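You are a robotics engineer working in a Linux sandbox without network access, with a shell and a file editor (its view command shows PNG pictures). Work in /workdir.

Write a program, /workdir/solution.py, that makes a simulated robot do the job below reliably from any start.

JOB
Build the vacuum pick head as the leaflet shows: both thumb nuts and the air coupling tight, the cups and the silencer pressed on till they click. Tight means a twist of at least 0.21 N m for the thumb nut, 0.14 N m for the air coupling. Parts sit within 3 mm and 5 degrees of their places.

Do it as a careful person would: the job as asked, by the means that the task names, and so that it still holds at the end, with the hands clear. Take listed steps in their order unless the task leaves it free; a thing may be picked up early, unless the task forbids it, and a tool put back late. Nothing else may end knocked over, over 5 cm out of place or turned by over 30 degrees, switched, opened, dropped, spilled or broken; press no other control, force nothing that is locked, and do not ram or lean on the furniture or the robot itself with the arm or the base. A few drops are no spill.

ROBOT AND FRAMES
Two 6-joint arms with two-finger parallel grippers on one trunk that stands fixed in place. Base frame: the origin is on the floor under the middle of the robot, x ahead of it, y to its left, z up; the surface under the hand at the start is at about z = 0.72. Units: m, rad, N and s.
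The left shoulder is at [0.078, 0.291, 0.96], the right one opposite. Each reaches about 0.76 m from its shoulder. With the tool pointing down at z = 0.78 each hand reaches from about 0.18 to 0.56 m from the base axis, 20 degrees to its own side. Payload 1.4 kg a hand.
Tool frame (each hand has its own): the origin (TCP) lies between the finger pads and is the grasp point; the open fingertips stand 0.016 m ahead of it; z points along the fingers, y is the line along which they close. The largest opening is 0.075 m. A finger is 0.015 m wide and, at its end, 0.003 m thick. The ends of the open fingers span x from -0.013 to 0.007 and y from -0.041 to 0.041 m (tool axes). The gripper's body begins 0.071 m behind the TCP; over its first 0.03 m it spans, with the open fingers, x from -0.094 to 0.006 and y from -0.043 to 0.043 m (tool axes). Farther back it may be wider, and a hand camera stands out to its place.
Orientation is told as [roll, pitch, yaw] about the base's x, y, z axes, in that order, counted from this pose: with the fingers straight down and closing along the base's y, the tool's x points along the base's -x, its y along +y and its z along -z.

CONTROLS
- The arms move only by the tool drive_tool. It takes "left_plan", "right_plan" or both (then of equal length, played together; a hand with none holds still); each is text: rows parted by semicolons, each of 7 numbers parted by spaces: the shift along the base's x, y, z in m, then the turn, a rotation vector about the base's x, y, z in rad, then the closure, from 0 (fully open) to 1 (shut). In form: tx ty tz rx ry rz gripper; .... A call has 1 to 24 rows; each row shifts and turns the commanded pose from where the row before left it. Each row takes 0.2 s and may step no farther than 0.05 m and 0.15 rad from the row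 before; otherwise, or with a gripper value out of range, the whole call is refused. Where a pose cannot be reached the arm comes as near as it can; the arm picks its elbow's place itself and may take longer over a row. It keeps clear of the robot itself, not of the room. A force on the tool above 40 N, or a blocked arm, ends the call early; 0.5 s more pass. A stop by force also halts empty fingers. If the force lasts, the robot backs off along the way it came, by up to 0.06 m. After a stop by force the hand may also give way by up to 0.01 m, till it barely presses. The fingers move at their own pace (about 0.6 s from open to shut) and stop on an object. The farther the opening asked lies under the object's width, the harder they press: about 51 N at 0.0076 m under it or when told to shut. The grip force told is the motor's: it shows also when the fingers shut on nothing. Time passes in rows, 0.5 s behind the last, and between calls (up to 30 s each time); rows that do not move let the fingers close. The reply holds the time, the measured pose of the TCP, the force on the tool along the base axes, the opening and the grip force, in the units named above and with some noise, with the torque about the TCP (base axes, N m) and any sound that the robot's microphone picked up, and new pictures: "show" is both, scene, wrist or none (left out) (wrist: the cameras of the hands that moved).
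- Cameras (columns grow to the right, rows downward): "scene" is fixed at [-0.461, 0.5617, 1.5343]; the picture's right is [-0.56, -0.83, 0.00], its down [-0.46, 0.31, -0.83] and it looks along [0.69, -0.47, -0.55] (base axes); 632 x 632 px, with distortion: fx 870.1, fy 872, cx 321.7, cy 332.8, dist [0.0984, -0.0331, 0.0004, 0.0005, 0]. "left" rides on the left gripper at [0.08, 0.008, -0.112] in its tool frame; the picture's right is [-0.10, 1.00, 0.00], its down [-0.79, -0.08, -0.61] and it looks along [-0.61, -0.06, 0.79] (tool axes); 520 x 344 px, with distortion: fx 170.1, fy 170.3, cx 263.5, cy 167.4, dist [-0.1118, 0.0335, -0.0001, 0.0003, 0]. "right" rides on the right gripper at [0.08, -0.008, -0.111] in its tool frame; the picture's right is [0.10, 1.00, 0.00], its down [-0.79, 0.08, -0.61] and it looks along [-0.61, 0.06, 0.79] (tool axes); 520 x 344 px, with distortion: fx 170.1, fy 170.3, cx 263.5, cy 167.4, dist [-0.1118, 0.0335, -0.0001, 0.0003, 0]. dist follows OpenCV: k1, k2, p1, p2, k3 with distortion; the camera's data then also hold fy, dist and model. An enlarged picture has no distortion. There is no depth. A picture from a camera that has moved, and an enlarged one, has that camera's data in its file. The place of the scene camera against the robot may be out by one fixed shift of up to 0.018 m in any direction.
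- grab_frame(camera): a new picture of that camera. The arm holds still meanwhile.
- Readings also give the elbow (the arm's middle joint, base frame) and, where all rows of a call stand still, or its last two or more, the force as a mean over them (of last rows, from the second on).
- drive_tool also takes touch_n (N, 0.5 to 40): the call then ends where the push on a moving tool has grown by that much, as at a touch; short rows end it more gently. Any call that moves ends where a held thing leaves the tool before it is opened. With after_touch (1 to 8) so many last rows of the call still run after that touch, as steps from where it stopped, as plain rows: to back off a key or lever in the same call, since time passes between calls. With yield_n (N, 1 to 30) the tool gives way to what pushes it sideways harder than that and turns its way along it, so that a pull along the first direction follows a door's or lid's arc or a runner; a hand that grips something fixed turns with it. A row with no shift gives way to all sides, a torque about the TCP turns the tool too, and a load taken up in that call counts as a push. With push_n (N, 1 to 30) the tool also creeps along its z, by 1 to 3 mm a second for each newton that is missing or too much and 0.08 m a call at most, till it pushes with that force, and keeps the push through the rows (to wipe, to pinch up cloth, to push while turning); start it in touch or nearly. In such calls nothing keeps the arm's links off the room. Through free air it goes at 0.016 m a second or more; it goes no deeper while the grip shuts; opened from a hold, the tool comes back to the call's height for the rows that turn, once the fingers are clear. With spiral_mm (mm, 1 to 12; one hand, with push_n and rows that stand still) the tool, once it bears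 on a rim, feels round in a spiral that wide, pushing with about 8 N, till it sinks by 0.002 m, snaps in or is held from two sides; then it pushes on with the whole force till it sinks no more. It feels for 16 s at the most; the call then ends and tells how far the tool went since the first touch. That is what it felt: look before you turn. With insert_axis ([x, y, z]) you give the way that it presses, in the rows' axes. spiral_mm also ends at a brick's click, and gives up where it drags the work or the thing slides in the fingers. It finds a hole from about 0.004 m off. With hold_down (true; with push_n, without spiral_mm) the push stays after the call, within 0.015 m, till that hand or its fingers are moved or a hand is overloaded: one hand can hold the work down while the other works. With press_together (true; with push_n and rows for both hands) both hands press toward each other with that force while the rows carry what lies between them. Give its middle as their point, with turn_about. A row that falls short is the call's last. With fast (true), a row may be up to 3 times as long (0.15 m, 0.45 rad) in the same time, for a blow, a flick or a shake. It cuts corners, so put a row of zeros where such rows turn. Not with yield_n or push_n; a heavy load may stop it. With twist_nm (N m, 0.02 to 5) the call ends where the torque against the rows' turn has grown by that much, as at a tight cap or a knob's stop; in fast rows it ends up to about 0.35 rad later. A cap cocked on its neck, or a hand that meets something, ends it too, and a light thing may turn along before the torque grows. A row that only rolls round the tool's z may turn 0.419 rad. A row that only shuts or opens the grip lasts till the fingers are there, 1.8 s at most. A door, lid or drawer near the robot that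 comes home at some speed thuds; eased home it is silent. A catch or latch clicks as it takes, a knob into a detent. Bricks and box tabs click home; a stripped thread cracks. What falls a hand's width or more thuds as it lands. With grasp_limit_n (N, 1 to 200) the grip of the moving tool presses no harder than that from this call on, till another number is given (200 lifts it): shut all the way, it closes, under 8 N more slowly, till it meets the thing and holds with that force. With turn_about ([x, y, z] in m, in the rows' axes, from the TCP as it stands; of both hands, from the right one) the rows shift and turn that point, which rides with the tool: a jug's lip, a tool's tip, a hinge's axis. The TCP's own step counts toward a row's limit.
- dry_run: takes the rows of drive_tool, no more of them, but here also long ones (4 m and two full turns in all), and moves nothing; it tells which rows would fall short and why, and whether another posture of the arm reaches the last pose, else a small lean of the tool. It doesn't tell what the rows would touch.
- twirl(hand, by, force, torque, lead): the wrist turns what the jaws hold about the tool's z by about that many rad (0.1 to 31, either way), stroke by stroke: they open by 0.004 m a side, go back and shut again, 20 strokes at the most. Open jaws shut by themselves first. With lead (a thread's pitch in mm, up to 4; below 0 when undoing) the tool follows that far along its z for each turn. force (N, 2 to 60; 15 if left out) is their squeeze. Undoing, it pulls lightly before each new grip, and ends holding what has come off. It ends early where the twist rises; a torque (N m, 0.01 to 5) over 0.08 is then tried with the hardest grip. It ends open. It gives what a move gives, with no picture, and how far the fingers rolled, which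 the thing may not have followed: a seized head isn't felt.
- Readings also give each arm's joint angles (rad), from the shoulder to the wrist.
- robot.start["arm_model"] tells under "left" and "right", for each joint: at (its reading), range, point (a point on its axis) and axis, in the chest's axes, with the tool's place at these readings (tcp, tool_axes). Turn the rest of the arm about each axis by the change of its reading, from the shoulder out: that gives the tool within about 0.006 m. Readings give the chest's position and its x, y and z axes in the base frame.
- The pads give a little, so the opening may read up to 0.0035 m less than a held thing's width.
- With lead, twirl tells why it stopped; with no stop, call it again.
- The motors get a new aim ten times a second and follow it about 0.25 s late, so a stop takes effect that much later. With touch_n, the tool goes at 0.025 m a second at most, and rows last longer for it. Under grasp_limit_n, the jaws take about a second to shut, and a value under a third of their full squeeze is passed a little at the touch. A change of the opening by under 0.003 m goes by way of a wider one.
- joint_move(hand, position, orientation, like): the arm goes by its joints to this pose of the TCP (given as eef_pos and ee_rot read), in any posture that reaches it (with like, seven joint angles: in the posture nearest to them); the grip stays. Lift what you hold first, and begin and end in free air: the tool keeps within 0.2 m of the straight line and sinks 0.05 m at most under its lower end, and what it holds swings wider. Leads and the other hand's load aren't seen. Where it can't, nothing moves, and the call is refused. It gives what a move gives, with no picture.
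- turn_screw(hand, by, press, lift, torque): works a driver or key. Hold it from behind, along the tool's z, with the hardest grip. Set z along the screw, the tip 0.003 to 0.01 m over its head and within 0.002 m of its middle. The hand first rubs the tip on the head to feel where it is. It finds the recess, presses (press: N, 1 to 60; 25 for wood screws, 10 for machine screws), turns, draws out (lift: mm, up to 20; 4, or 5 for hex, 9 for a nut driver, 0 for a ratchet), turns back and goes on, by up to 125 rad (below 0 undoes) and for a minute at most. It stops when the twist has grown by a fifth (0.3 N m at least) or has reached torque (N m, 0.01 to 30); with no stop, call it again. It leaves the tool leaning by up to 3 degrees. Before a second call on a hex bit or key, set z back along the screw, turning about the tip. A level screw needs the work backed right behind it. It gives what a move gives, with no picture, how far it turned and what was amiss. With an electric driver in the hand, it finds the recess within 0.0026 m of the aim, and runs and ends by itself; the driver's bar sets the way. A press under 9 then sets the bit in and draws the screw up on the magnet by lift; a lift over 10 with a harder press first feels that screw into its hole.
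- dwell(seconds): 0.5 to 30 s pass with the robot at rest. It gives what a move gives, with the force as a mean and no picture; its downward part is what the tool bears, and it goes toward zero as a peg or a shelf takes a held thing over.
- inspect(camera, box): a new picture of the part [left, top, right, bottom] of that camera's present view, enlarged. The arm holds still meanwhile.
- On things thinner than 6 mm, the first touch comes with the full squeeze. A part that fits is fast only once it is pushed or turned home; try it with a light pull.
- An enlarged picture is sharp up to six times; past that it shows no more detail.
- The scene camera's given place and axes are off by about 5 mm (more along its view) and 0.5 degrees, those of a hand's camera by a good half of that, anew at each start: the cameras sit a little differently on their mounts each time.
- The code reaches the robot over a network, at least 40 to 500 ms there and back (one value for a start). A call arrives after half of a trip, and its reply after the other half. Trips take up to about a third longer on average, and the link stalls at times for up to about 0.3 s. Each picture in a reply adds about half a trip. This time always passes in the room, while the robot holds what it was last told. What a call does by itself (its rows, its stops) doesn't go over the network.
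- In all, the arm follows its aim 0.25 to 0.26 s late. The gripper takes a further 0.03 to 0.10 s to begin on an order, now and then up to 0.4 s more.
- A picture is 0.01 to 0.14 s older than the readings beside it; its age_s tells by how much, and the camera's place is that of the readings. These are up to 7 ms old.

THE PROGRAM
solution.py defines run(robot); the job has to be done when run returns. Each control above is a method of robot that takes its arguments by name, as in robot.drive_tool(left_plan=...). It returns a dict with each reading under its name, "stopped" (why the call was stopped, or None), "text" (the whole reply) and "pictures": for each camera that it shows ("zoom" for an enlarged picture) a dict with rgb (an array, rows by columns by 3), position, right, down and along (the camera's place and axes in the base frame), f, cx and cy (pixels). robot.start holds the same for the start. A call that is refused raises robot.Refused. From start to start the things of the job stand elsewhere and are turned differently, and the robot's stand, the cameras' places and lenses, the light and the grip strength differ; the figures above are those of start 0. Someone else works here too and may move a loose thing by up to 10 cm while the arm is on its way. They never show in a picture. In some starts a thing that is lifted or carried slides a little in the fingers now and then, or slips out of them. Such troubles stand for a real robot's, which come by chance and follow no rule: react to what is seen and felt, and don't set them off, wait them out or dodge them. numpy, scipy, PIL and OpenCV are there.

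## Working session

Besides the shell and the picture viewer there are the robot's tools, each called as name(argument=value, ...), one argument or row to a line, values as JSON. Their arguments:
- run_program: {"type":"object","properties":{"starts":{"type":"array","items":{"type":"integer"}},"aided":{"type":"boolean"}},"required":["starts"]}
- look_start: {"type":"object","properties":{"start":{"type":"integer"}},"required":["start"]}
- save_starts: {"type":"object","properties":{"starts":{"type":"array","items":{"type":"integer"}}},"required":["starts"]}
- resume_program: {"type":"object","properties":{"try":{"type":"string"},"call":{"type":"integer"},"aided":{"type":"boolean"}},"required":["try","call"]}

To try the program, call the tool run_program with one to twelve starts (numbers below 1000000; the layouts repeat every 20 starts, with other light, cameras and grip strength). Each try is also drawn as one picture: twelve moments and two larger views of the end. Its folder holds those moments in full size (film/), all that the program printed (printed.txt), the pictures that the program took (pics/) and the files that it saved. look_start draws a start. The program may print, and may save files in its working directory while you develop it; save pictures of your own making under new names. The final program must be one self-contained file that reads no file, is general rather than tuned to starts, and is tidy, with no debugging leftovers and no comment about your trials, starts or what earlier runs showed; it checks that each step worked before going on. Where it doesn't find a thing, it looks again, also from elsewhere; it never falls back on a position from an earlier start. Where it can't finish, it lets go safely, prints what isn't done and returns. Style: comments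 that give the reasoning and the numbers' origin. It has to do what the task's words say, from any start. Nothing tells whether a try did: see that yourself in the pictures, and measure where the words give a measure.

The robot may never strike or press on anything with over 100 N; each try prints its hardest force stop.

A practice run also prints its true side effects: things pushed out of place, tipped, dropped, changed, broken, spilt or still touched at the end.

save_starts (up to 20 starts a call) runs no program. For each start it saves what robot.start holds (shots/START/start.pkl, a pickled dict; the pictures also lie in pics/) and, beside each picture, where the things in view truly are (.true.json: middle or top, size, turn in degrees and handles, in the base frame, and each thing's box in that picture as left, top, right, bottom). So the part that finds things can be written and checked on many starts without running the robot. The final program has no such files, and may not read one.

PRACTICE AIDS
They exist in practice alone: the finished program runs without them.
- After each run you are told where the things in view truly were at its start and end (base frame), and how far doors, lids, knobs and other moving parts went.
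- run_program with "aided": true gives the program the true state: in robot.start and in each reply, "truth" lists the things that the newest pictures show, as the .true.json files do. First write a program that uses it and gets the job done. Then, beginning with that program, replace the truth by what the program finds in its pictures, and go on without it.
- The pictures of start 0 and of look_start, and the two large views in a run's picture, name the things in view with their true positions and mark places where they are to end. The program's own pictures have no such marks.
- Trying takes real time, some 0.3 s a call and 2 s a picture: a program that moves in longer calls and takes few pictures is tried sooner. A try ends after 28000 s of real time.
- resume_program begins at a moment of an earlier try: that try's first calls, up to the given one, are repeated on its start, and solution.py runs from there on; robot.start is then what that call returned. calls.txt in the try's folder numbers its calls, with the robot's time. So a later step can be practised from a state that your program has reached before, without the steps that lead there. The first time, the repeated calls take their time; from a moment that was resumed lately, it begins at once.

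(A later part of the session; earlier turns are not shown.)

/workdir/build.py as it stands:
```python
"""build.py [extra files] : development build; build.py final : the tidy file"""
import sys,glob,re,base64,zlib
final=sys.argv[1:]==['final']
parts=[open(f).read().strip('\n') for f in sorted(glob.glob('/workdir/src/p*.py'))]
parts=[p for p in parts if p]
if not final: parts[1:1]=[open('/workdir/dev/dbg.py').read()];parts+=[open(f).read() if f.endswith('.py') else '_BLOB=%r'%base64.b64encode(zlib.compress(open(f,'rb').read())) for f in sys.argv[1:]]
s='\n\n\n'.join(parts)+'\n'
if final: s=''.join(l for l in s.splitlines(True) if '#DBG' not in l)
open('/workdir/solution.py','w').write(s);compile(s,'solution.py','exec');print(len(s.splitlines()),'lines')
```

```bash
cd /workdir && for s in 21 20; do echo == $s; grep -E "strokes|stroke -?0\.|stroke 1\.|end True|tighten|REPLY|TROUBLE|seat|in [0-9]|not in|DONE" runs/033_start$s/trace.txt | cut -c1-170 | sed 's/; the commanded.*//' ; done | head -120; grep -E "stroke |  end" runs/033_start21/trace.txt | sed -n '40,60p' | cut -c1-150
```

```text
== 21
[142 206s] in 0 (0.0 0.0 0.0|0.0) (-0.9 -0.6 2.8|-0.1) (0.3 -0.5 -6.4|-0.0)
[149 214s] seat 306/1.00 keeper [ 0.547  0.664 -0.268 -0.202  0.02  -0.046] 
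[149 214s] DONE the keeper at +0 mm along the manifold -0.27 [[0.531, -0.064, -69.0]]
[174 250s] in 0 (0.0 0.0 0.0|0.0) (-0.7 0.5 1.5|0.0) (-0.5 0.6 1.0|0.1) (-0.7 0.5 1.2|0.1) (-3.6 -0.4 -4.2|0.2)
[177 254s] strokes left 16.00 [ 70. -70.]
[181 266s] seat 93/0.89 nut [-0.1 -0.2  8.1  0.5 -0.7 -0. ] 
[237 469s] stroke 1.82 [-0.219  0.874 -0.647 -0.125  0.261  0.161] [[0.51, 0.064, 0.775, -54.0, 0]]
[241 484s] stroke 1.33 [-0.366 -0.15   0.133 -0.141 -0.137 -0.135] [[0.51, 0.064, 0.774, 165.0, 0]]
[244 497s] stroke 0.85 [-0.155 -0.66   0.413 -0.021  0.141  0.17 ] [[0.51, 0.064, 0.774, 26.0, 0]]
[247 510s] REPLY left stopped in row 5 (left hand): the torque grew by the amount asked
[247 510s]    end True 0.01 46.13 [-0.814 -0.339 -0.161  0.579 -0.304  0.001] [[0.51, 0.064, 0.773, -67.0, 0]]
[248 511s] tighten 0.16 [ -1.    0.8  -0.7  -0.4 -15.8 -28.6] [[0.51, 0.064, 0.773, -69.0, 0]]
[249 512s] tighten 0.24 [ -2.1   1.6  -1.9   0.7 -17.3 -37.2] [[0.51, 0.064, 0.773, -70.0, 0]]
[250 513s] tighten 0.29 [ -0.3   1.   -0.5  -0.7 -12.7 -36.8] [[0.51, 0.064, 0.773, -72.0, 0]]
[251 514s] tighten 0.29 [ -1.1   4.1  -7.4   6.3 -16.4 -46.5] [[0.51, 0.064, 0.773, -72.0, 0]]
[252 515s] tighten 0.30 [ -0.6   4.7  -8.7   8.  -12.8 -45.6] [[0.51, 0.064, 0.773, -74.0, 0]]
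[253 516s] tighten 0.32 [ -0.9  -2.1   4.4  -2.1 -14.7 -49. ] [[0.51, 0.064, 0.773, -75.0, 0]]
[254 518s] tighten 0.41 [ -0.1   3.5  -6.6   7.4 -12.4 -53.1] [[0.51, 0.064, 0.773, -76.0, 0]]
[255 519s] tighten 0.42 [  0.9   4.4  -8.7  11.2 -13.1 -56.1] [[0.51, 0.064, 0.773, -77.0, 0]]
[260 523s] seat 99/0.95 nut [-0.196 -0.097  0.458  0.072 -0.709 -0.   ] 
[260 523s] DONE the nut at -126 mm along the manifold 0.46 [[0.531, -0.063, -69.0]]
[280 552s] in 0 (0.0 0.0 0.0|0.0) (-0.4 -0.8 2.3|-0.0) (-0.5 0.9 -4.2|0.1)
[283 555s] strokes right 32.00 [ 70. -70.]
[286 559s] seat 91/0.88 nut [0.  0.  7.5 0.3 0.2 0. ] 
[341 757s] stroke 1.62 [-0.351  0.713  0.309  0.028 -0.099 -0.099] [[0.598, -0.174, 0.775, 62.0, 0]]
[344 771s] stroke 1.13 [ 0.42   0.111  0.164 -0.19  -0.081  0.077] [[0.598, -0.174, 0.775, -77.0, 0]]
[347 786s] stroke 0.65 [ 0.9  0.6  0.7  0.1 -0.3 -0. ] [[0.598, -0.174, 0.774, 142.0, 0]]
[351 808s] stroke 0.16 [-0.769  0.813  0.476 -0.333  0.228  0.142] [[0.598, -0.174, 0.774, 3.0, 0]]
[354 820s] REPLY right stopped in row 3 (right hand): the torque grew by the amount asked
[354 820s]    end True -0.04 50.64 [ 1.6 -1.9  1.6  0.4 -0.3  0. ] [[0.597, -0.174, 0.773, -85.0, 0]]
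[355 821s] tighten 0.14 [ 5.5  8.6 -0.7  5.  11.6 15.8] [[0.597, -0.174, 0.773, -88.0, 0]]
[356 822s] tighten 0.12 [ 5.9 10.6 -7.2 12.4 13.6 21.1] [[0.597, -0.174, 0.773, -89.0, 0]]
[357 824s] tighten 0.28 [ 6.2  8.1 -3.1  8.6 14.  23.1] [[0.597, -0.174, 0.773, -92.0, 0]]
[358 825s] tighten 0.23 [  5.4  11.5 -10.3  17.4  12.4  29. ] [[0.597, -0.174, 0.773, -93.0, 0]]
[359 826s] tighten 0.26 [ 6.3 11.5 -9.7 16.8 16.3 37.2] [[0.597, -0.174, 0.773, -94.0, 0]]
[360 827s] tighten 0.31 [  5.8  12.5 -12.8  19.9  13.4  37.9] [[0.597, -0.174, 0.773, -96.0, 0]]
[361 828s] tighten 0.29 [ 6.6 10.2 -8.1 15.5 15.8 42. ] [[0.597, -0.174, 0.773, -97.0, 0]]
[362 829s] tighten 0.28 [  4.   10.7 -12.   21.7   6.6  43.3] [[0.597, -0.174, 0.773, -97.0, 0]]
[363 830s] tighten 0.34 [  4.8  10.8 -11.6  21.3   9.8  50.5] [[0.597, -0.174, 0.773, -98.0, 0]]
[364 831s] tighten 0.33 [  4.8  11.8 -12.6  23.3  10.   53.6] [[0.597, -0.174, 0.773, -99.0, 0]]
[365 832s] tighten 0.36 [ 6.1  9.  -6.1 16.  13.2 54.9] [[0.597, -0.174, 0.773, -101.0, 0]]
[366 834s] tighten 0.40 [  4.5  10.1 -10.2  20.8   8.3  56.6] [[0.597, -0.174, 0.773, -102.0, 0]]
[371 838s] seat 100/0.96 nut [ 0.082 -0.147  0.055  0.396 -0.366 -0.   ] 
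[371 838s] DONE the nut at +126 mm along the manifold 0.06 [[0.53, -0.064, -70.0]]
[395 871s] in 0 (0.0 0.0 0.0|0.0) (-0.1 -1.1 2.1|-0.3) (0.6 -0.8 -1.5|-0.1) (0.5 -1.2 -4.2|-0.1)
[398 875s] strokes right 8.00 [ 70. -70.]
[402 887s] seat 81/0.90 coupling [ 0.1 -0.   5.7  0.1  0.1 -0. ] 
[442 1019s] stroke 1.77 [-0.508  0.642 -0.081  0.085 -0.067 -0.07 ] []
[445 1032s] stroke 1.29 [-0.1 -1.2 -0.6 -0.2  0.1 -0.4] []
[449 1047s] stroke 0.80 [-0.5  0.8  0.9 -0.1  0.2  0.3] []
[451 1053s] REPLY right stopped in row 9 (right hand): the torque grew by the amount asked
[451 1053s]    end True -0.03 113.51 [-1.   1.7  0.1 -0.  -0.   0. ] []
[452 1054s] tighten 0.12 [-0.7  2.  -3.5 -2.2 -4.2 20.7] []
[453 1055s] tighten 0.19 [-0.   5.8 -9.3  2.3 -2.7 25.5] []
[454 1056s] tighten 0.23 [  1.    8.  -13.6   4.6  -0.9  31.5] []
[455 1058s] tighten 0.26 [  0.4   6.6 -11.    2.8  -2.1  31.2] []
[456 1059s] tighten 0.25 [ -1.9  10.8 -18.5   8.7  -0.5  34.8] []
[457 1060s] tighten 0.34 [-0.7  2.6  0.6 -5.8 -3.1 29.7] []
[462 1065s] seat 82/0.92 coupling [-0.22  -0.285  0.365 -0.153  0.627  0.   ] 
[462 1065s] DONE the coupling at -32 mm along the manifold 0.36 [[0.529, -0.064, -70.0]]
[485 1098s] in 0 (0.0 0.0 0.0|0.0) (0.8 0.2 2.1|-0.0) (0.6 -1.4 -1.1|-0.1) (-2.2 0.3 -7.5|-0.0)
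[487 1101s] REPLY left None heard: snap
[492 1106s] seat 114/0.95 silencer [ 0.046  0.079  0.26  -0.03   0.481  0.   ] 
[492 1106s] DONE the silencer at +32 mm along the manifold 0.26 [[0.529, -0.064, -70.0]]
== 20
[105 134s] in 0 (0.0 0.0 0.0|0.0) (-0.4 -0.6 3.6|-0.1) (0.9 -0.3 -6.3|-0.1)
[112 141s] seat 292/1.00 keeper [ 0.088  0.673 -0.75  -0.496  0.219  0.084] 
[112 141s] DONE the keeper at +0 mm along the manifold -0.75 [[0.42, -0.013, -92.0]]
[132 165s] in 0 (0.0 0.0 0.0|0.0) (-0.0 0.8 2.5|0.2) (-1.4 -0.1 -4.0|0.2)
[135 168s] strokes left 0.00 [ 70. -70.]
[139 180s] seat 86/0.83 nut [-0.  -0.2  7.7  0.1 -0.  -0. ] 
[186 344s] stroke 1.84 [ 0.288  0.752  0.289 -0.074 -0.02   0.337] [[0.45, 0.113, 0.775, 82.0, 0]]
[189 356s] stroke 1.35 [-0.2 -1.4 -0.  -0.1 -0.  -0.1] [[0.45, 0.113, 0.775, -57.0, 0]]
[192 368s] stroke 0.87 [-0.654 -0.463 -0.218 -0.126 -0.034 -0.526] [[0.45, 0.113, 0.774, 162.0, 0]]
[197 388s] stroke 0.38 [-1.3  0.4 -0.2 -0.2  0.2  0. ] [[0.45, 0.113, 0.774, 23.0, 0]]
[200 400s] REPLY left stopped in row 5 (left hand): the torque grew by the amount asked
[200 400s]    end True -0.05 46.31 [-0.019  0.334 -0.212 -0.39   0.009  0.   ] [[0.45, 0.113, 0.773, -70.0, 0]]
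[201 401s] tighten 0.19 [  5.8   2.1   6.4  -1.4   6.7 -27.3] [[0.45, 0.113, 0.773, -71.0, 0]]
[202 402s] tighten 0.21 [  6.7   2.9   4.8   1.1   7.7 -34.4] [[0.45, 0.113, 0.773, -73.0, 0]]
[203 403s] tighten 0.22 [  7.1   1.6   6.8  -0.2   6.4 -34.1] [[0.45, 0.113, 0.773, -74.0, 0]]
[204 404s] tighten 0.22 [  7.6   3.    5.3  -0.1   7.9 -35.7] [[0.45, 0.113, 0.773, -76.0, 0]]
[205 406s] tighten 0.25 [  7.5   3.5   1.1   3.    6.7 -39.8] [[0.45, 0.113, 0.773, -77.0, 0]]
[206 407s] tighten 0.31 [  7.8   1.9   4.    3.8   7.1 -46.6] [[0.45, 0.113, 0.773, -78.0, 0]]
[207 408s] tighten 0.26 [  6.8  -1.5   8.9  -1.2   7.8 -40.6] [[0.45, 0.113, 0.773, -78.0, 0]]
[208 409s] tighten 0.30 [  6.6   2.7   1.9   8.4   8.1 -41.9] [[0.45, 0.113, 0.773, -78.0, 0]]
[209 410s] tighten 0.48 [  6.4   0.1   7.4   5.7   6.3 -49.2] [[0.45, 0.113, 0.773, -78.0, 0]]
[210 411s] tighten 0.36 [  6.5  -3.8  11.7   1.2   6.5 -51.2] [[0.45, 0.113, 0.773, -79.0, 0]]
[215 415s] seat 100/0.96 nut [ 0.034 -0.04   0.145 -0.051 -0.764 -0.   ] 
[215 415s] DONE the nut at -126 mm along the manifold 0.14 [[0.42, -0.012, -92.0]]
[236 441s] in 0 (0.0 0.0 0.0|0.0) (-0.1 0.2 3.0|-0.1) (-0.7 0.5 -2.8|0.1)
[239 445s] strokes right 0.00 [ 70. -70.]
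[242 449s] seat 94/0.90 nut [ 0.  -0.2  8.1 -0.1  0.2  0. ] 
[290 626s] stroke 1.75 [ 0.501 -0.249  0.622  0.007 -0.233  0.127] [[0.442, -0.14, 0.775, -86.0, 0]]
[293 638s] stroke 1.26 [ 0.3 -1.3  0.4 -0.1  0.1 -0.2] [[0.442, -0.14, 0.774, 134.0, 0]]
[296 650s] stroke 0.77 [ 0.813 -0.522 -0.124 -0.047  0.089 -0.402] [[0.442, -0.14, 0.774, -4.0, 0]]
[299 662s] REPLY right stopped in row 6 (right hand): the torque grew by the amount asked
[299 662s]    end True -0.02 42.36 [-2.4 -0.5 -1.3 -0.3  0.7  0. ] [[0.441, -0.14, 0.773, -101.0, 0]]
[300 663s] tighten 0.21 [ -0.8  -3.9  10.4 -13.6   4.5  31. ] [[0.441, -0.14, 0.773, -102.0, 0]]
[301 664s] tighten 0.19 [ -0.8  -4.1  11.8 -13.2   3.   38.1] [[0.441, -0.14, 0.773, -103.0, 0]]
[302 665s] tighten 0.23 [-1.  -0.8  4.9 -6.9  2.7 35. ] [[0.441, -0.14, 0.773, -105.0, 0]]
[303 666s] tighten 0.27 [-2.3 -1.5  6.2 -7.5  0.6 40.8] [[0.441, -0.14, 0.773, -107.0, 0]]
[304 667s] tighten 0.26 [-2.1 -2.   6.7 -7.8  0.6 43.1] [[0.441, -0.14, 0.773, -108.0, 0]]
[305 668s] tighten 0.36 [-3.1 -2.2  6.5 -7.1 -0.7 48.3] [[0.441, -0.14, 0.773, -109.0, 0]]
[306 669s] tighten 0.32 [-3.4 -2.1  6.2 -6.3 -1.3 49. ] [[0.441, -0.14, 0.773, -111.0, 0]]
[307 670s] tighten 0.40 [-4.4 -4.6  9.6 -9.4 -1.1 58.1] [[0.441, -0.14, 0.773, -112.0, 0]]
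[312 675s] seat 85/0.82 nut [-0.017 -0.165  0.041  0.455 -0.33  -0.   ] 
[312 675s] DONE the nut at +126 mm along the manifold 0.04 [[0.42, -0.013, -92.0]]
[334 701s] in 0 (0.0 0.0 0.0|0.0) (0.7 -0.3 4.0|-0.1) (-0.5 0.0 -2.3|-0.1)
[337 705s] strokes right 0.00 [ 70. -70.]
[341 716s] seat 81/0.96 coupling [ 0.  -0.1  5.3 -0.3  0.2 -0. ] 
[370 822s] stroke 1.91 [ 0.  -1.  -0.6 -0.1  0.3 -0.2] []
[373 834s] stroke 1.43 [ 0.406 -0.347  0.449  0.268  0.027 -0.11 ] []
[377 848s] stroke 0.94 [-0.3 -0.4 -1.  -0.   0.1 -0.1] []
[381 869s] stroke 0.46 [ 1.2 -0.6  0.2  0.1 -0.2 -0.1] []
[383 874s] REPLY right stopped in row 9 (right hand): the torque grew by the amount asked
[383 874s]    end True -0.07 114.21 [-1.1 -0.7 -0.8 -0.4  0.2  0. ] []
[384 876s] tighten 0.15 [ 2.   4.5 -7.7 -2.3 -2.5 32.5] []
[385 877s] tighten 0.21 [  1.    7.8 -13.4   2.3  -2.8  38.6] []
[386 878s] tighten 0.19 [ 1.8  0.2  1.1 -9.  -5.2 31.5] []
[306 625s]    end False 0.14 0.00 [-0.2 -1.3 -0.8 -0.2 -0.3  0.1] [[0.598, -0.173, 0.779, 102.0, 0]]
[309 632s] stroke 5.51 [ 0.3 -0.5  1.1  0.  -0.2 -0.1] [[0.598, -0.173, 0.779, 101.0, 0]]
[311 641s]    end False 0.08 0.00 [-0.851  0.143  0.62  -0.17   0.139  0.511] [[0.598, -0.173, 0.778, -39.0, 0]]
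[315 650s] stroke 5.02 [ 1.2 -0.1  2.4 -0.  -0.   0.1] [[0.598, -0.173, 0.778, -39.0, 0]]
[317 659s]    end False 0.07 0.00 [-0.4 -0.4  1.4 -0.3 -0.1  0.6] [[0.598, -0.173, 0.778, -178.0, 0]]
[321 667s] stroke 4.54 [-2.   0.1 -3.1 -0.1  0.6  0.2] [[0.598, -0.173, 0.778, -179.0, 0]]
[323 676s]    end False 0.02 0.00 [-1.7 -0.6 -3.6  0.4  0.3  0.4] [[0.597, -0.174, 0.778, 43.0, 0]]
[325 682s] stroke 4.05 [ 0.1 -0.1  1.1  0.   0.  -0.2] [[0.597, -0.174, 0.778, 42.0, 0]]
[327 692s]    end False 0.13 0.00 [-0.8 -2.  -0.6 -0.2 -0.2  0.5] [[0.597, -0.173, 0.777, -98.0, 0]]
[329 698s] stroke 3.57 [ 0.641 -0.281  0.081  0.166 -0.071  0.09 ] [[0.597, -0.173, 0.777, -99.0, 0]]
[331 707s]    end False 0.01 0.00 [-0.2 -1.4  0.8 -0.3 -0.2  0.4] [[0.598, -0.173, 0.777, 122.0, 0]]
[332 712s] stroke 3.08 [-0.7  1.1 -0.5 -0.2  0.1  0.1] [[0.598, -0.173, 0.777, 122.0, 0]]
[334 721s]    end False 0.06 0.00 [-0.3 -1.2  0.1 -0.3 -0.1  0. ] [[0.598, -0.173, 0.776, -17.0, 0]]
[335 726s] stroke 2.59 [ 0.1  1.3  0.6 -0.1  0.   0.1] [[0.598, -0.173, 0.776, -17.0, 0]]
[337 736s]    end False 0.08 0.00 [-0.1 -1.7  1.5 -0.5 -0.3  0.7] [[0.598, -0.174, 0.776, -158.0, 0]]
[338 742s] stroke 2.11 [-0.842  0.13  -0.439  0.045 -0.007 -0.044] [[0.598, -0.174, 0.776, -158.0, 0]]
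[340 752s]    end False 0.05 0.00 [-0.7 -1.8  0.4 -0.3 -0.1  0.2] [[0.598, -0.174, 0.775, 62.0, 0]]
[341 757s] stroke 1.62 [-0.351  0.713  0.309  0.028 -0.099 -0.099] [[0.598, -0.174, 0.775, 62.0, 0]]
[343 765s]    end False 0.05 0.00 [-0.4 -2.   0.4 -0.4 -0.2 -0. ] [[0.598, -0.174, 0.775, -77.0, 0]]
[344 771s] stroke 1.13 [ 0.42   0.111  0.164 -0.19  -0.081  0.077] [[0.598, -0.174, 0.775, -77.0, 0]]
[346 780s]    end False 0.09 0.00 [-0.4 -1.8  1.  -0.4 -0.3  0.8] [[0.598, -0.174, 0.774, 143.0, 0]]
```

```bash
cd /workdir && python3 build.py && wc -l solution.py src/* && ls runs | tail -5
```

```text
2130 lines
  2130 solution.py
   112 src/p10_geometry.py
   310 src/p20_arm.py
   206 src/p30_vision.py
   174 src/p35_models.py
   170 src/p40_eyes.py
   140 src/p42_survey.py
   211 src/p45_bench.py
   420 src/p50_fitter.py
   303 src/p55_job.py
    12 src/p60_run.py
  4188 total
031_start34
031_start38
031_start39
033_start20
033_start21
```

```bash
cd /workdir && cat src/p10* src/p20*
```

```text
import math
from typing import NamedTuple

import cv2
import numpy as np
from scipy.ndimage import map_coordinates
from scipy.spatial.transform import Rotation

MM = 0.001
DEG = math.pi / 180
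UP = np.array([0.0, 0.0, 1.0])
DOWN = np.diag([-1.0, 1.0, -1.0])  # the tool's axes at roll = pitch = yaw = 0
inv = np.linalg.inv
norm = np.linalg.norm


# ---------------------------------------------------------------- poses (4 x 4 matrices)

def turn(vector):
    """Rotation matrix of a rotation vector."""
    return cv2.Rodrigues(np.asarray(vector, float))[0]


def turn_of(matrix):
    """Rotation vector of a rotation matrix."""
    return Rotation.from_matrix(matrix).as_rotvec()


def squared(axes):
    """The rotation matrix nearest to axes that were told with few digits."""
    return Rotation.from_matrix(axes).as_matrix()


def pose(place=(0, 0, 0), axes=None):
    result = np.eye(4)
    result[:3, 3] = place
    if axes is not None:
        result[:3, :3] = axes
    return result


def flat_pose(x, y, z, yaw):
    return pose((x, y, z), turn(UP * yaw))


def axis_pose(place, axis):
    """A frame whose z lies along the axis."""
    across = np.cross(UP, axis)
    return pose(place, turn(unit(across) * math.atan2(norm(across), axis[2])))


def nudge(frame, step):
    """The frame after a step (shift, turn) along and about its own axes."""
    return frame @ pose(step[:3], turn(step[3:]))


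def step_between(first, second):
    """The step for which nudge(first, step) is second."""
    change = inv(first) @ second
    return np.r_[change[:3, 3], turn_of(change[:3, :3])]


def gap(first, second):
    """The shift and turn from one pose to another, in the base's axes."""
    return np.r_[second[:3, 3] - first[:3, 3], turn_of(second[:3, :3] @ first[:3, :3].T)]


def shifted(frame, shift):
    """The frame moved along the base's axes."""
    return pose(frame[:3, 3] + shift, frame[:3, :3])


def carry(frame, points):
    return np.asarray(points) @ frame[:3, :3].T + frame[:3, 3]


def unit(vectors):
    return vectors / np.maximum(norm(vectors, axis=-1, keepdims=True), 1e-12)


def wrap(angle):
    return (angle + math.pi) % (2 * math.pi) - math.pi


def heading(vector):
    return math.atan2(vector[1], vector[0])


def toward(yaw):
    return np.array([math.cos(yaw), math.sin(yaw), 0.0])


def leaning(yaw, lean):
    """Axes with a level y, leant so that their lower end points toward yaw."""
    return turn(UP * yaw) @ turn((0, -lean, 0))


def tool_axes(yaw, lean):
    return leaning(yaw, lean) @ DOWN


def spread(shift, angle):
    """Covariance of a step, from standard deviations in mm and degrees (one or three each)."""
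    return np.diag(np.r_[np.ones(3) * shift * MM, np.ones(3) * angle * DEG] ** 2)


def spread_about(frame, pivot, shift, angle):
    """The same for a frame that is in doubt along and about the axes of another frame."""
    local = inv(frame) @ pivot
    axes, place = local[:3, :3], local[:3, 3]
    effect = np.block([[axes, np.cross(place, axes.T).T], [np.zeros((3, 3)), axes]])
    return effect @ spread(shift, angle) @ effect.T
# ---------------------------------------------------------------- the arms

TABLE = 0.72  # the frame that all estimates share is tied to the table at this height
JOINTS = [0, 1, 3, 4, 5, 6]  # the third of the seven readings belongs to no real joint
FULL_OPENING = 75 * MM
TRAVEL_HEIGHT = 0.875  # a held stem then passes 2 cm over the finished head

# How the true joints differ from the motors' readings, fitted to pictures of the manifold.
SAG = np.array([0, -2.6, 0.1, -6.5, -7.4, 0]) * DEG  # per metre of the hand's lever about the joint
HAND_WEIGHT_AT = np.array([-44, 0, -130]) * MM
BACKLASH = np.array([2.3, 0, 0, 0, 1.4, 0.65]) * 1e-3  # rad to either side
BACKLASH_TRAVEL = 0.003  # rad that the motor goes from the middle of the play to its end
STIFFNESS = np.array([80, 80, 80, 10, 10, 10])  # N m per rad that a command leads its joint


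class Trouble(Exception):
    """A step that could not be done."""


class Missing(Trouble):
    """A thing is not where it was thought to be."""


class Linkage:
    """Kinematics of one arm, as its motors read it."""

    def __init__(self, start, side):
        model = start["arm_model"][side]
        chest = np.array(start["chest position"])
        self.zero = np.array(model["at"])[JOINTS]
        self.points = np.array(model["point"])[JOINTS] + chest
        self.axes = unit(np.array(model["axis"])[JOINTS])
        self.low, self.high = np.array(model["range"])[JOINTS].T
        self.tool = pose(chest + model["tcp"], squared(np.transpose(model["tool_axes"])))
        self.foot = self.points[0]
        self.mirror = -np.sign(self.axes[0, 2])  # the right arm counts its swivels the other way

    def forward(self, joints):
        """The tool's pose, and the Jacobian of its shift and turn in base axes."""
        frame = np.eye(4)
        axes, points = np.empty((6, 3)), np.empty((6, 3))
        for i, angle in enumerate(joints - self.zero):
            axes[i], points[i] = frame[:3, :3] @ self.axes[i], carry(frame, self.points[i])
            spin = turn(self.axes[i] * angle)
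            frame = frame @ pose(self.points[i] - spin @ self.points[i], spin)
        frame = frame @ self.tool
        return frame, np.vstack([np.cross(axes, frame[:3, 3] - points).T, axes.T])

    def inverse(self, target, joints=None):
        """The joint angles for a pose with the elbow up, or None if it is out of reach."""
        if joints is None:
            bearing = heading(target[:3, 3] - 0.2 * target[:3, 2] - self.foot)
            roll = wrap(heading(target[:3, 1]) - 90 * DEG - bearing)
            joints = np.array([-self.mirror * bearing, 0.7, 1.4, 0.8, 1.57, self.mirror * roll])
        joints = joints.copy()
        for _ in range(20):
            frame, jacobian = self.forward(joints)
            miss = gap(frame, target)
            if np.abs(miss).max() < 1e-6:
                return joints
            change = jacobian.T @ np.linalg.solve(jacobian @ jacobian.T + 1e-6 * np.eye(6), miss)
            joints += change * min(1, 0.4 / np.abs(change).max())
            joints[2] = max(joints[2], 0.3)  # the elbow is straight at 0.24 rad
        return None

    def slack(self, joints):
        """How far (rad) the posture is from a joint's stop or from a stretched elbow."""
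        return min((joints - self.low).min(), (self.high - joints).min(), (joints[2] - 0.45) / 2)


class Belief:
    """A Kalman filter over what is unknown about both arms and the manifold's place.

    Each arm has 15 numbers: six joint offsets, the shift of its foot, and a small rest of the
    tool's pose that is forgotten as the arm moves. The last three are the manifold's x, y and yaw.
    """

    ARM = np.r_[np.array([1.5, 0.4, 0.6, 2, 3.5, 3]) * DEG, np.array([8, 4, 3]) * MM, [0.5 * MM] * 3, [0.15 * DEG] * 3]
    MANIFOLD = slice(30, 33)

    def __init__(self):
        self.mean = np.zeros(33)
        self.mean[[1, 16]] = -1.1 * DEG  # the shoulder always hangs that much beside its reading
        self.cov = np.diag(np.r_[self.ARM, self.ARM, 1, 1, 1] ** 2)

    def fade(self, part, keep, deviations):
        """Keeps that share of some numbers and makes up the rest with fresh doubt."""
        self.mean[part] *= keep
        self.cov[part] *= keep
        self.cov[:, part] *= keep
        self.cov[part, part] += np.diag(np.square(deviations)) * (1 - keep ** 2)

    def update(self, effect, expected, step, information):
        """Takes in a fitted pose: effect maps the state to it, expected was its covariance before."""
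        shared = self.cov @ effect.T
        self.mean += shared @ np.linalg.solve(expected, step)
        self.cov -= shared @ information @ np.linalg.solve(np.eye(6) + expected @ information, shared.T)
        self.cov = (self.cov + self.cov.T) / 2

    @property
    def manifold(self):
        x, y, yaw = self.mean[self.MANIFOLD]
        return flat_pose(x, y, TABLE + MANIFOLD_HEIGHT, yaw)

    def place_manifold(self, frame, shift, angle):
        """Starts afresh on the manifold's place, with that doubt in mm and degrees."""
        self.fade(self.MANIFOLD, 0, [shift * MM, shift * MM, angle * DEG])
        self.mean[self.MANIFOLD] = frame[0, 3], frame[1, 3], heading(frame[:3, 0])

    def jostle_manifold(self, shift, angle):
        """Adds to the doubt about the manifold's place, as it lies loose and has been worked on."""
        self.cov[self.MANIFOLD, self.MANIFOLD] += np.diag([shift * MM, shift * MM, angle * DEG]) ** 2


class Arm:
    """Moves one hand by its true pose, which is the reading corrected by the belief."""

    def __init__(self, robot, side, belief):
        self.robot, self.side, self.belief = robot, side, belief
        self.sign = 1 if side == "left" else -1
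        self.part = slice(0, 15) if side == "left" else slice(15, 30)
        self.linkage = Linkage(robot.start, side)
        self.joints = np.array(robot.start[side + "_joint angles"])[JOINTS]
        self.play = np.zeros(6)  # where each joint is in its backlash, -1 to 1
        self.lead = np.zeros(6)  # by how much the command leads each joint
        self.told_opening = FULL_OPENING
        self.settled = True
        self.heard = ""
        self.read(robot.start)
        self.command = self.joints.copy()

    def read(self, reply):
        value = lambda name: reply[f"{self.side}_{name}"]
        told = pose(value("eef_pos"), Rotation.from_euler("xyz", value("ee_rot")).as_matrix() @ DOWN)
        # The pose is told with more digits than the joint angles.
        rounded = np.array(value("joint angles"))[JOINTS]
        joints = self.linkage.inverse(told, rounded)
        joints = rounded if joints is None else joints
        moved = joints - self.joints
        self.joints = joints
        self.play = np.clip(self.play + moved / BACKLASH_TRAVEL, -1, 1)
        self.opening = value("gripper_width")
        self.force = np.array(reply.get(f"{self.side}_mean force", value("force")))  #DBG
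        self.twist = value("moment")[2]
        self.heard += str(reply.get("heard", ""))
        way = np.abs(moved).sum()
        first = self.part.start
        self.belief.fade(slice(first + 9, first + 15), math.exp(-way / 0.6), Belief.ARM[9:])
        self.belief.fade(slice(first, first + 6), 1 - 1e-4 * min(way, 1), Belief.ARM[:6])

    def true_pose(self, joints, errors=None, play=0):
        errors = self.belief.mean[self.part] if errors is None else errors
        frame, jacobian = self.linkage.forward(joints)
        lever = jacobian[2] + np.cross(jacobian[3:].T, frame[:3, :3] @ HAND_WEIGHT_AT)[:, 2]
        frame = self.linkage.forward(joints + errors[:6] + SAG * lever - BACKLASH * play)[0]
        return nudge(shifted(frame, errors[6:9]), errors[9:])

    @property
    def pose(self):
        return self.true_pose(self.joints, play=self.play)

    def joints_for(self, target, guess=None, play=0):
        """The readings at which the tool truly has this pose, or None."""
        joints = self.linkage.inverse(target, guess) if guess is None else guess
        for _ in range(3):
            if joints is None:
                return None
            joints = self.linkage.inverse(self.linkage.forward(joints)[0] @ inv(self.true_pose(joints, play=play)) @ target, joints)
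        return joints

    def slack_at(self, target):
        # The wrist lies 0.17 m behind the tool's origin; a quick test spares most hopeless searches.
        joints = None if self.distance(carry(target, -0.17 * UP)) > 0.54 else self.joints_for(target)
        return -math.inf if joints is None else self.linkage.slack(joints)

    def reach(self, target, guess=None, play=0):
        joints = self.joints_for(target, guess, play)
        if joints is None or self.linkage.slack(joints) < -0.08:
            raise Trouble(f"the {self.side} hand cannot reach {target[:3, 3].round(3)}")
        return joints

    def nearby(self, target):
        """The readings for a pose so near that the backlash stays as it is."""
        return self.reach(target, self.joints, self.play)

    def bearing(self, point):
        return heading(point - self.linkage.foot)

    def distance(self, points):
        return norm((points - self.linkage.foot)[..., :2], axis=-1)

    def call(self, name, **arguments):
        reply = getattr(self.robot, name)(**arguments)
        LOG(self, name, arguments, reply)  #DBG
        return reply

    def drive(self, path, opening=None, still=0, **options):
        """Commands the joints through the postures, and then stands for so many rows.

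        Returns whether a limit on the twist among the options has ended the move.
        """
        corners = [self.command] + list(path)
        path = corners[:1] + [joints for a, b in zip(corners, corners[1:]) for joints in self.between(a, b, 0.048)]
        path += corners[-1:] * still
        self.told_opening = self.told_opening if opening is None else opening
        frames = [self.linkage.forward(joints)[0] for joints in path]
        rows = [" ".join(f"{v:.6f}" for v in (*gap(a, b), 1 - self.told_opening / FULL_OPENING))
                for a, b in zip(frames, frames[1:])]
        for first in range(0, len(rows), 24):  # the most rows that a call takes
            reply = self.call("drive_tool", **{self.side + "_plan": ";".join(rows[first:first + 24])}, **options)
            self.command, self.settled = path[:first + 25][-1], False
            self.read(reply)
            if reply["stopped"] or "out of reach" in reply["text"]:
                self.command = self.joints.copy()  # the robot goes on from where it has got to
                if "twist_nm" in options and any(word in str(reply["stopped"]) for word in ("twist", "torque")):
                    return True
                if reply["stopped"] or first + 24 < len(rows):
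                    raise Trouble(f"the {self.side} hand was stopped: {reply['stopped'] or 'out of reach'}")
        return False

    def between(self, first, last, stride):
        """Postures from one to another whose rows keep within the stride and the limit on turns."""
        count = 1
        while True:
            path = np.linspace(first, last, count + 1)
            frames = [self.linkage.forward(joints)[0] for joints in path]
            steps = np.array([gap(a, b) for a, b in zip(frames, frames[1:])])
            excess = max(norm(steps[:, :3], axis=1).max() / stride, norm(steps[:, 3:], axis=1).max() / 0.135)
            if excess <= 1:
                return list(path[1:])
            count = max(count + 1, int(count * excess))

    def route(self, targets, stride):
        """Postures along straight lines through true poses; the joints share out the turning."""
        path, joints, place = [], self.joints, self.pose[:3, 3]
        for target in targets:
            leg = self.between(joints, self.reach(target), stride)
            for count, posture in enumerate(leg, 1):
                frame = self.true_pose(posture)
                frame[:3, 3] = place + (target[:3, 3] - place) * count / len(leg)
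                straight = self.joints_for(frame, posture)
                if straight is not None and self.linkage.slack(straight) > 0:
                    posture = straight
                path += self.between(joints, posture, stride * 1.1)
                joints = posture
            place = target[:3, 3]
        return path

    def move(self, *targets, stride=0.04, **options):
        """Goes through the poses; the arm comes to rest some millimetres off the last."""
        path = np.array(self.route(targets, stride))
        path += (self.command - self.joints) * np.linspace(1, 0, len(path) + 1)[1:, None]
        self.drive(path, **options)
        self.lead = 0.7 * (self.command - self.joints)

    def correct(self, target, stride=0.01, **options):
        """A short step to the pose, with the command leading by what the joints have trailed so far.

        Every move ends with a fresh scatter of about 0.6 mm, so the lead is a running mean.
        """
        self.drive(self.between(self.command, self.nearby(target) + self.lead, stride), **options)
        self.lead += 0.45 * (self.command - self.joints - self.lead)

    def line_up(self, target, tolerance, **options):
        """Corrects until the tool is that near to the vertical through the pose, four times at most."""
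        for _ in range(4):
            self.correct(target, **options)
            if norm(gap(self.pose, target)[:2]) < tolerance:
                return

    def effort(self, force, point):
        """The lead of the joints' commands with which the hand presses down on a point with that force."""
        jacobian = self.linkage.forward(self.joints)[1]
        return -force * jacobian.T @ np.r_[UP, np.cross(point - self.pose[:3, 3], UP)] / STIFFNESS

    def relax(self):
        """Takes the command back to where the arm is, so that it no longer presses."""
        self.lead = np.zeros(6)
        self.drive(self.between(self.command, self.joints, 0.025))

    def grip(self, opening, **options):
        self.drive([], opening=opening, still=2, **options)

    def eased(self, target):
        """The pose, leant outward as far as it takes to reach it."""
        across = np.cross(toward(self.bearing(target[:3, 3])), UP)
        for lean in np.arange(0, 40, 3) * DEG:
            leant = pose(target[:3, 3], turn(across * lean) @ target[:3, :3])
            if self.slack_at(leant) > 0.03:
                return leant
        return target

    def travel(self, target, **options):
        """Goes up, across and down to a pose."""
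        height = max(TRAVEL_HEIGHT, target[2, 3])
        corners = [self.eased(shifted(end, UP * (min(height, end[2, 3] + 0.13) - end[2, 3])))
                   for end in (self.pose, target) if end[2, 3] < height - 0.01]
        self.move(*corners, target, **options)

    def park(self):
        """Gets out of the other arm's way, high over the near corner of the table."""
        home = pose((0.22, 0.4 * self.sign, 0.95), DOWN)
        if norm(gap(self.pose, home)[:3]) > 0.05:
            self.travel(home)

    def settle(self):
        """Lets the arm come to rest, so that the readings fit the next picture."""
        if not self.settled:
            self.read(self.call("dwell", seconds=0.5))
            self.settled = True
```

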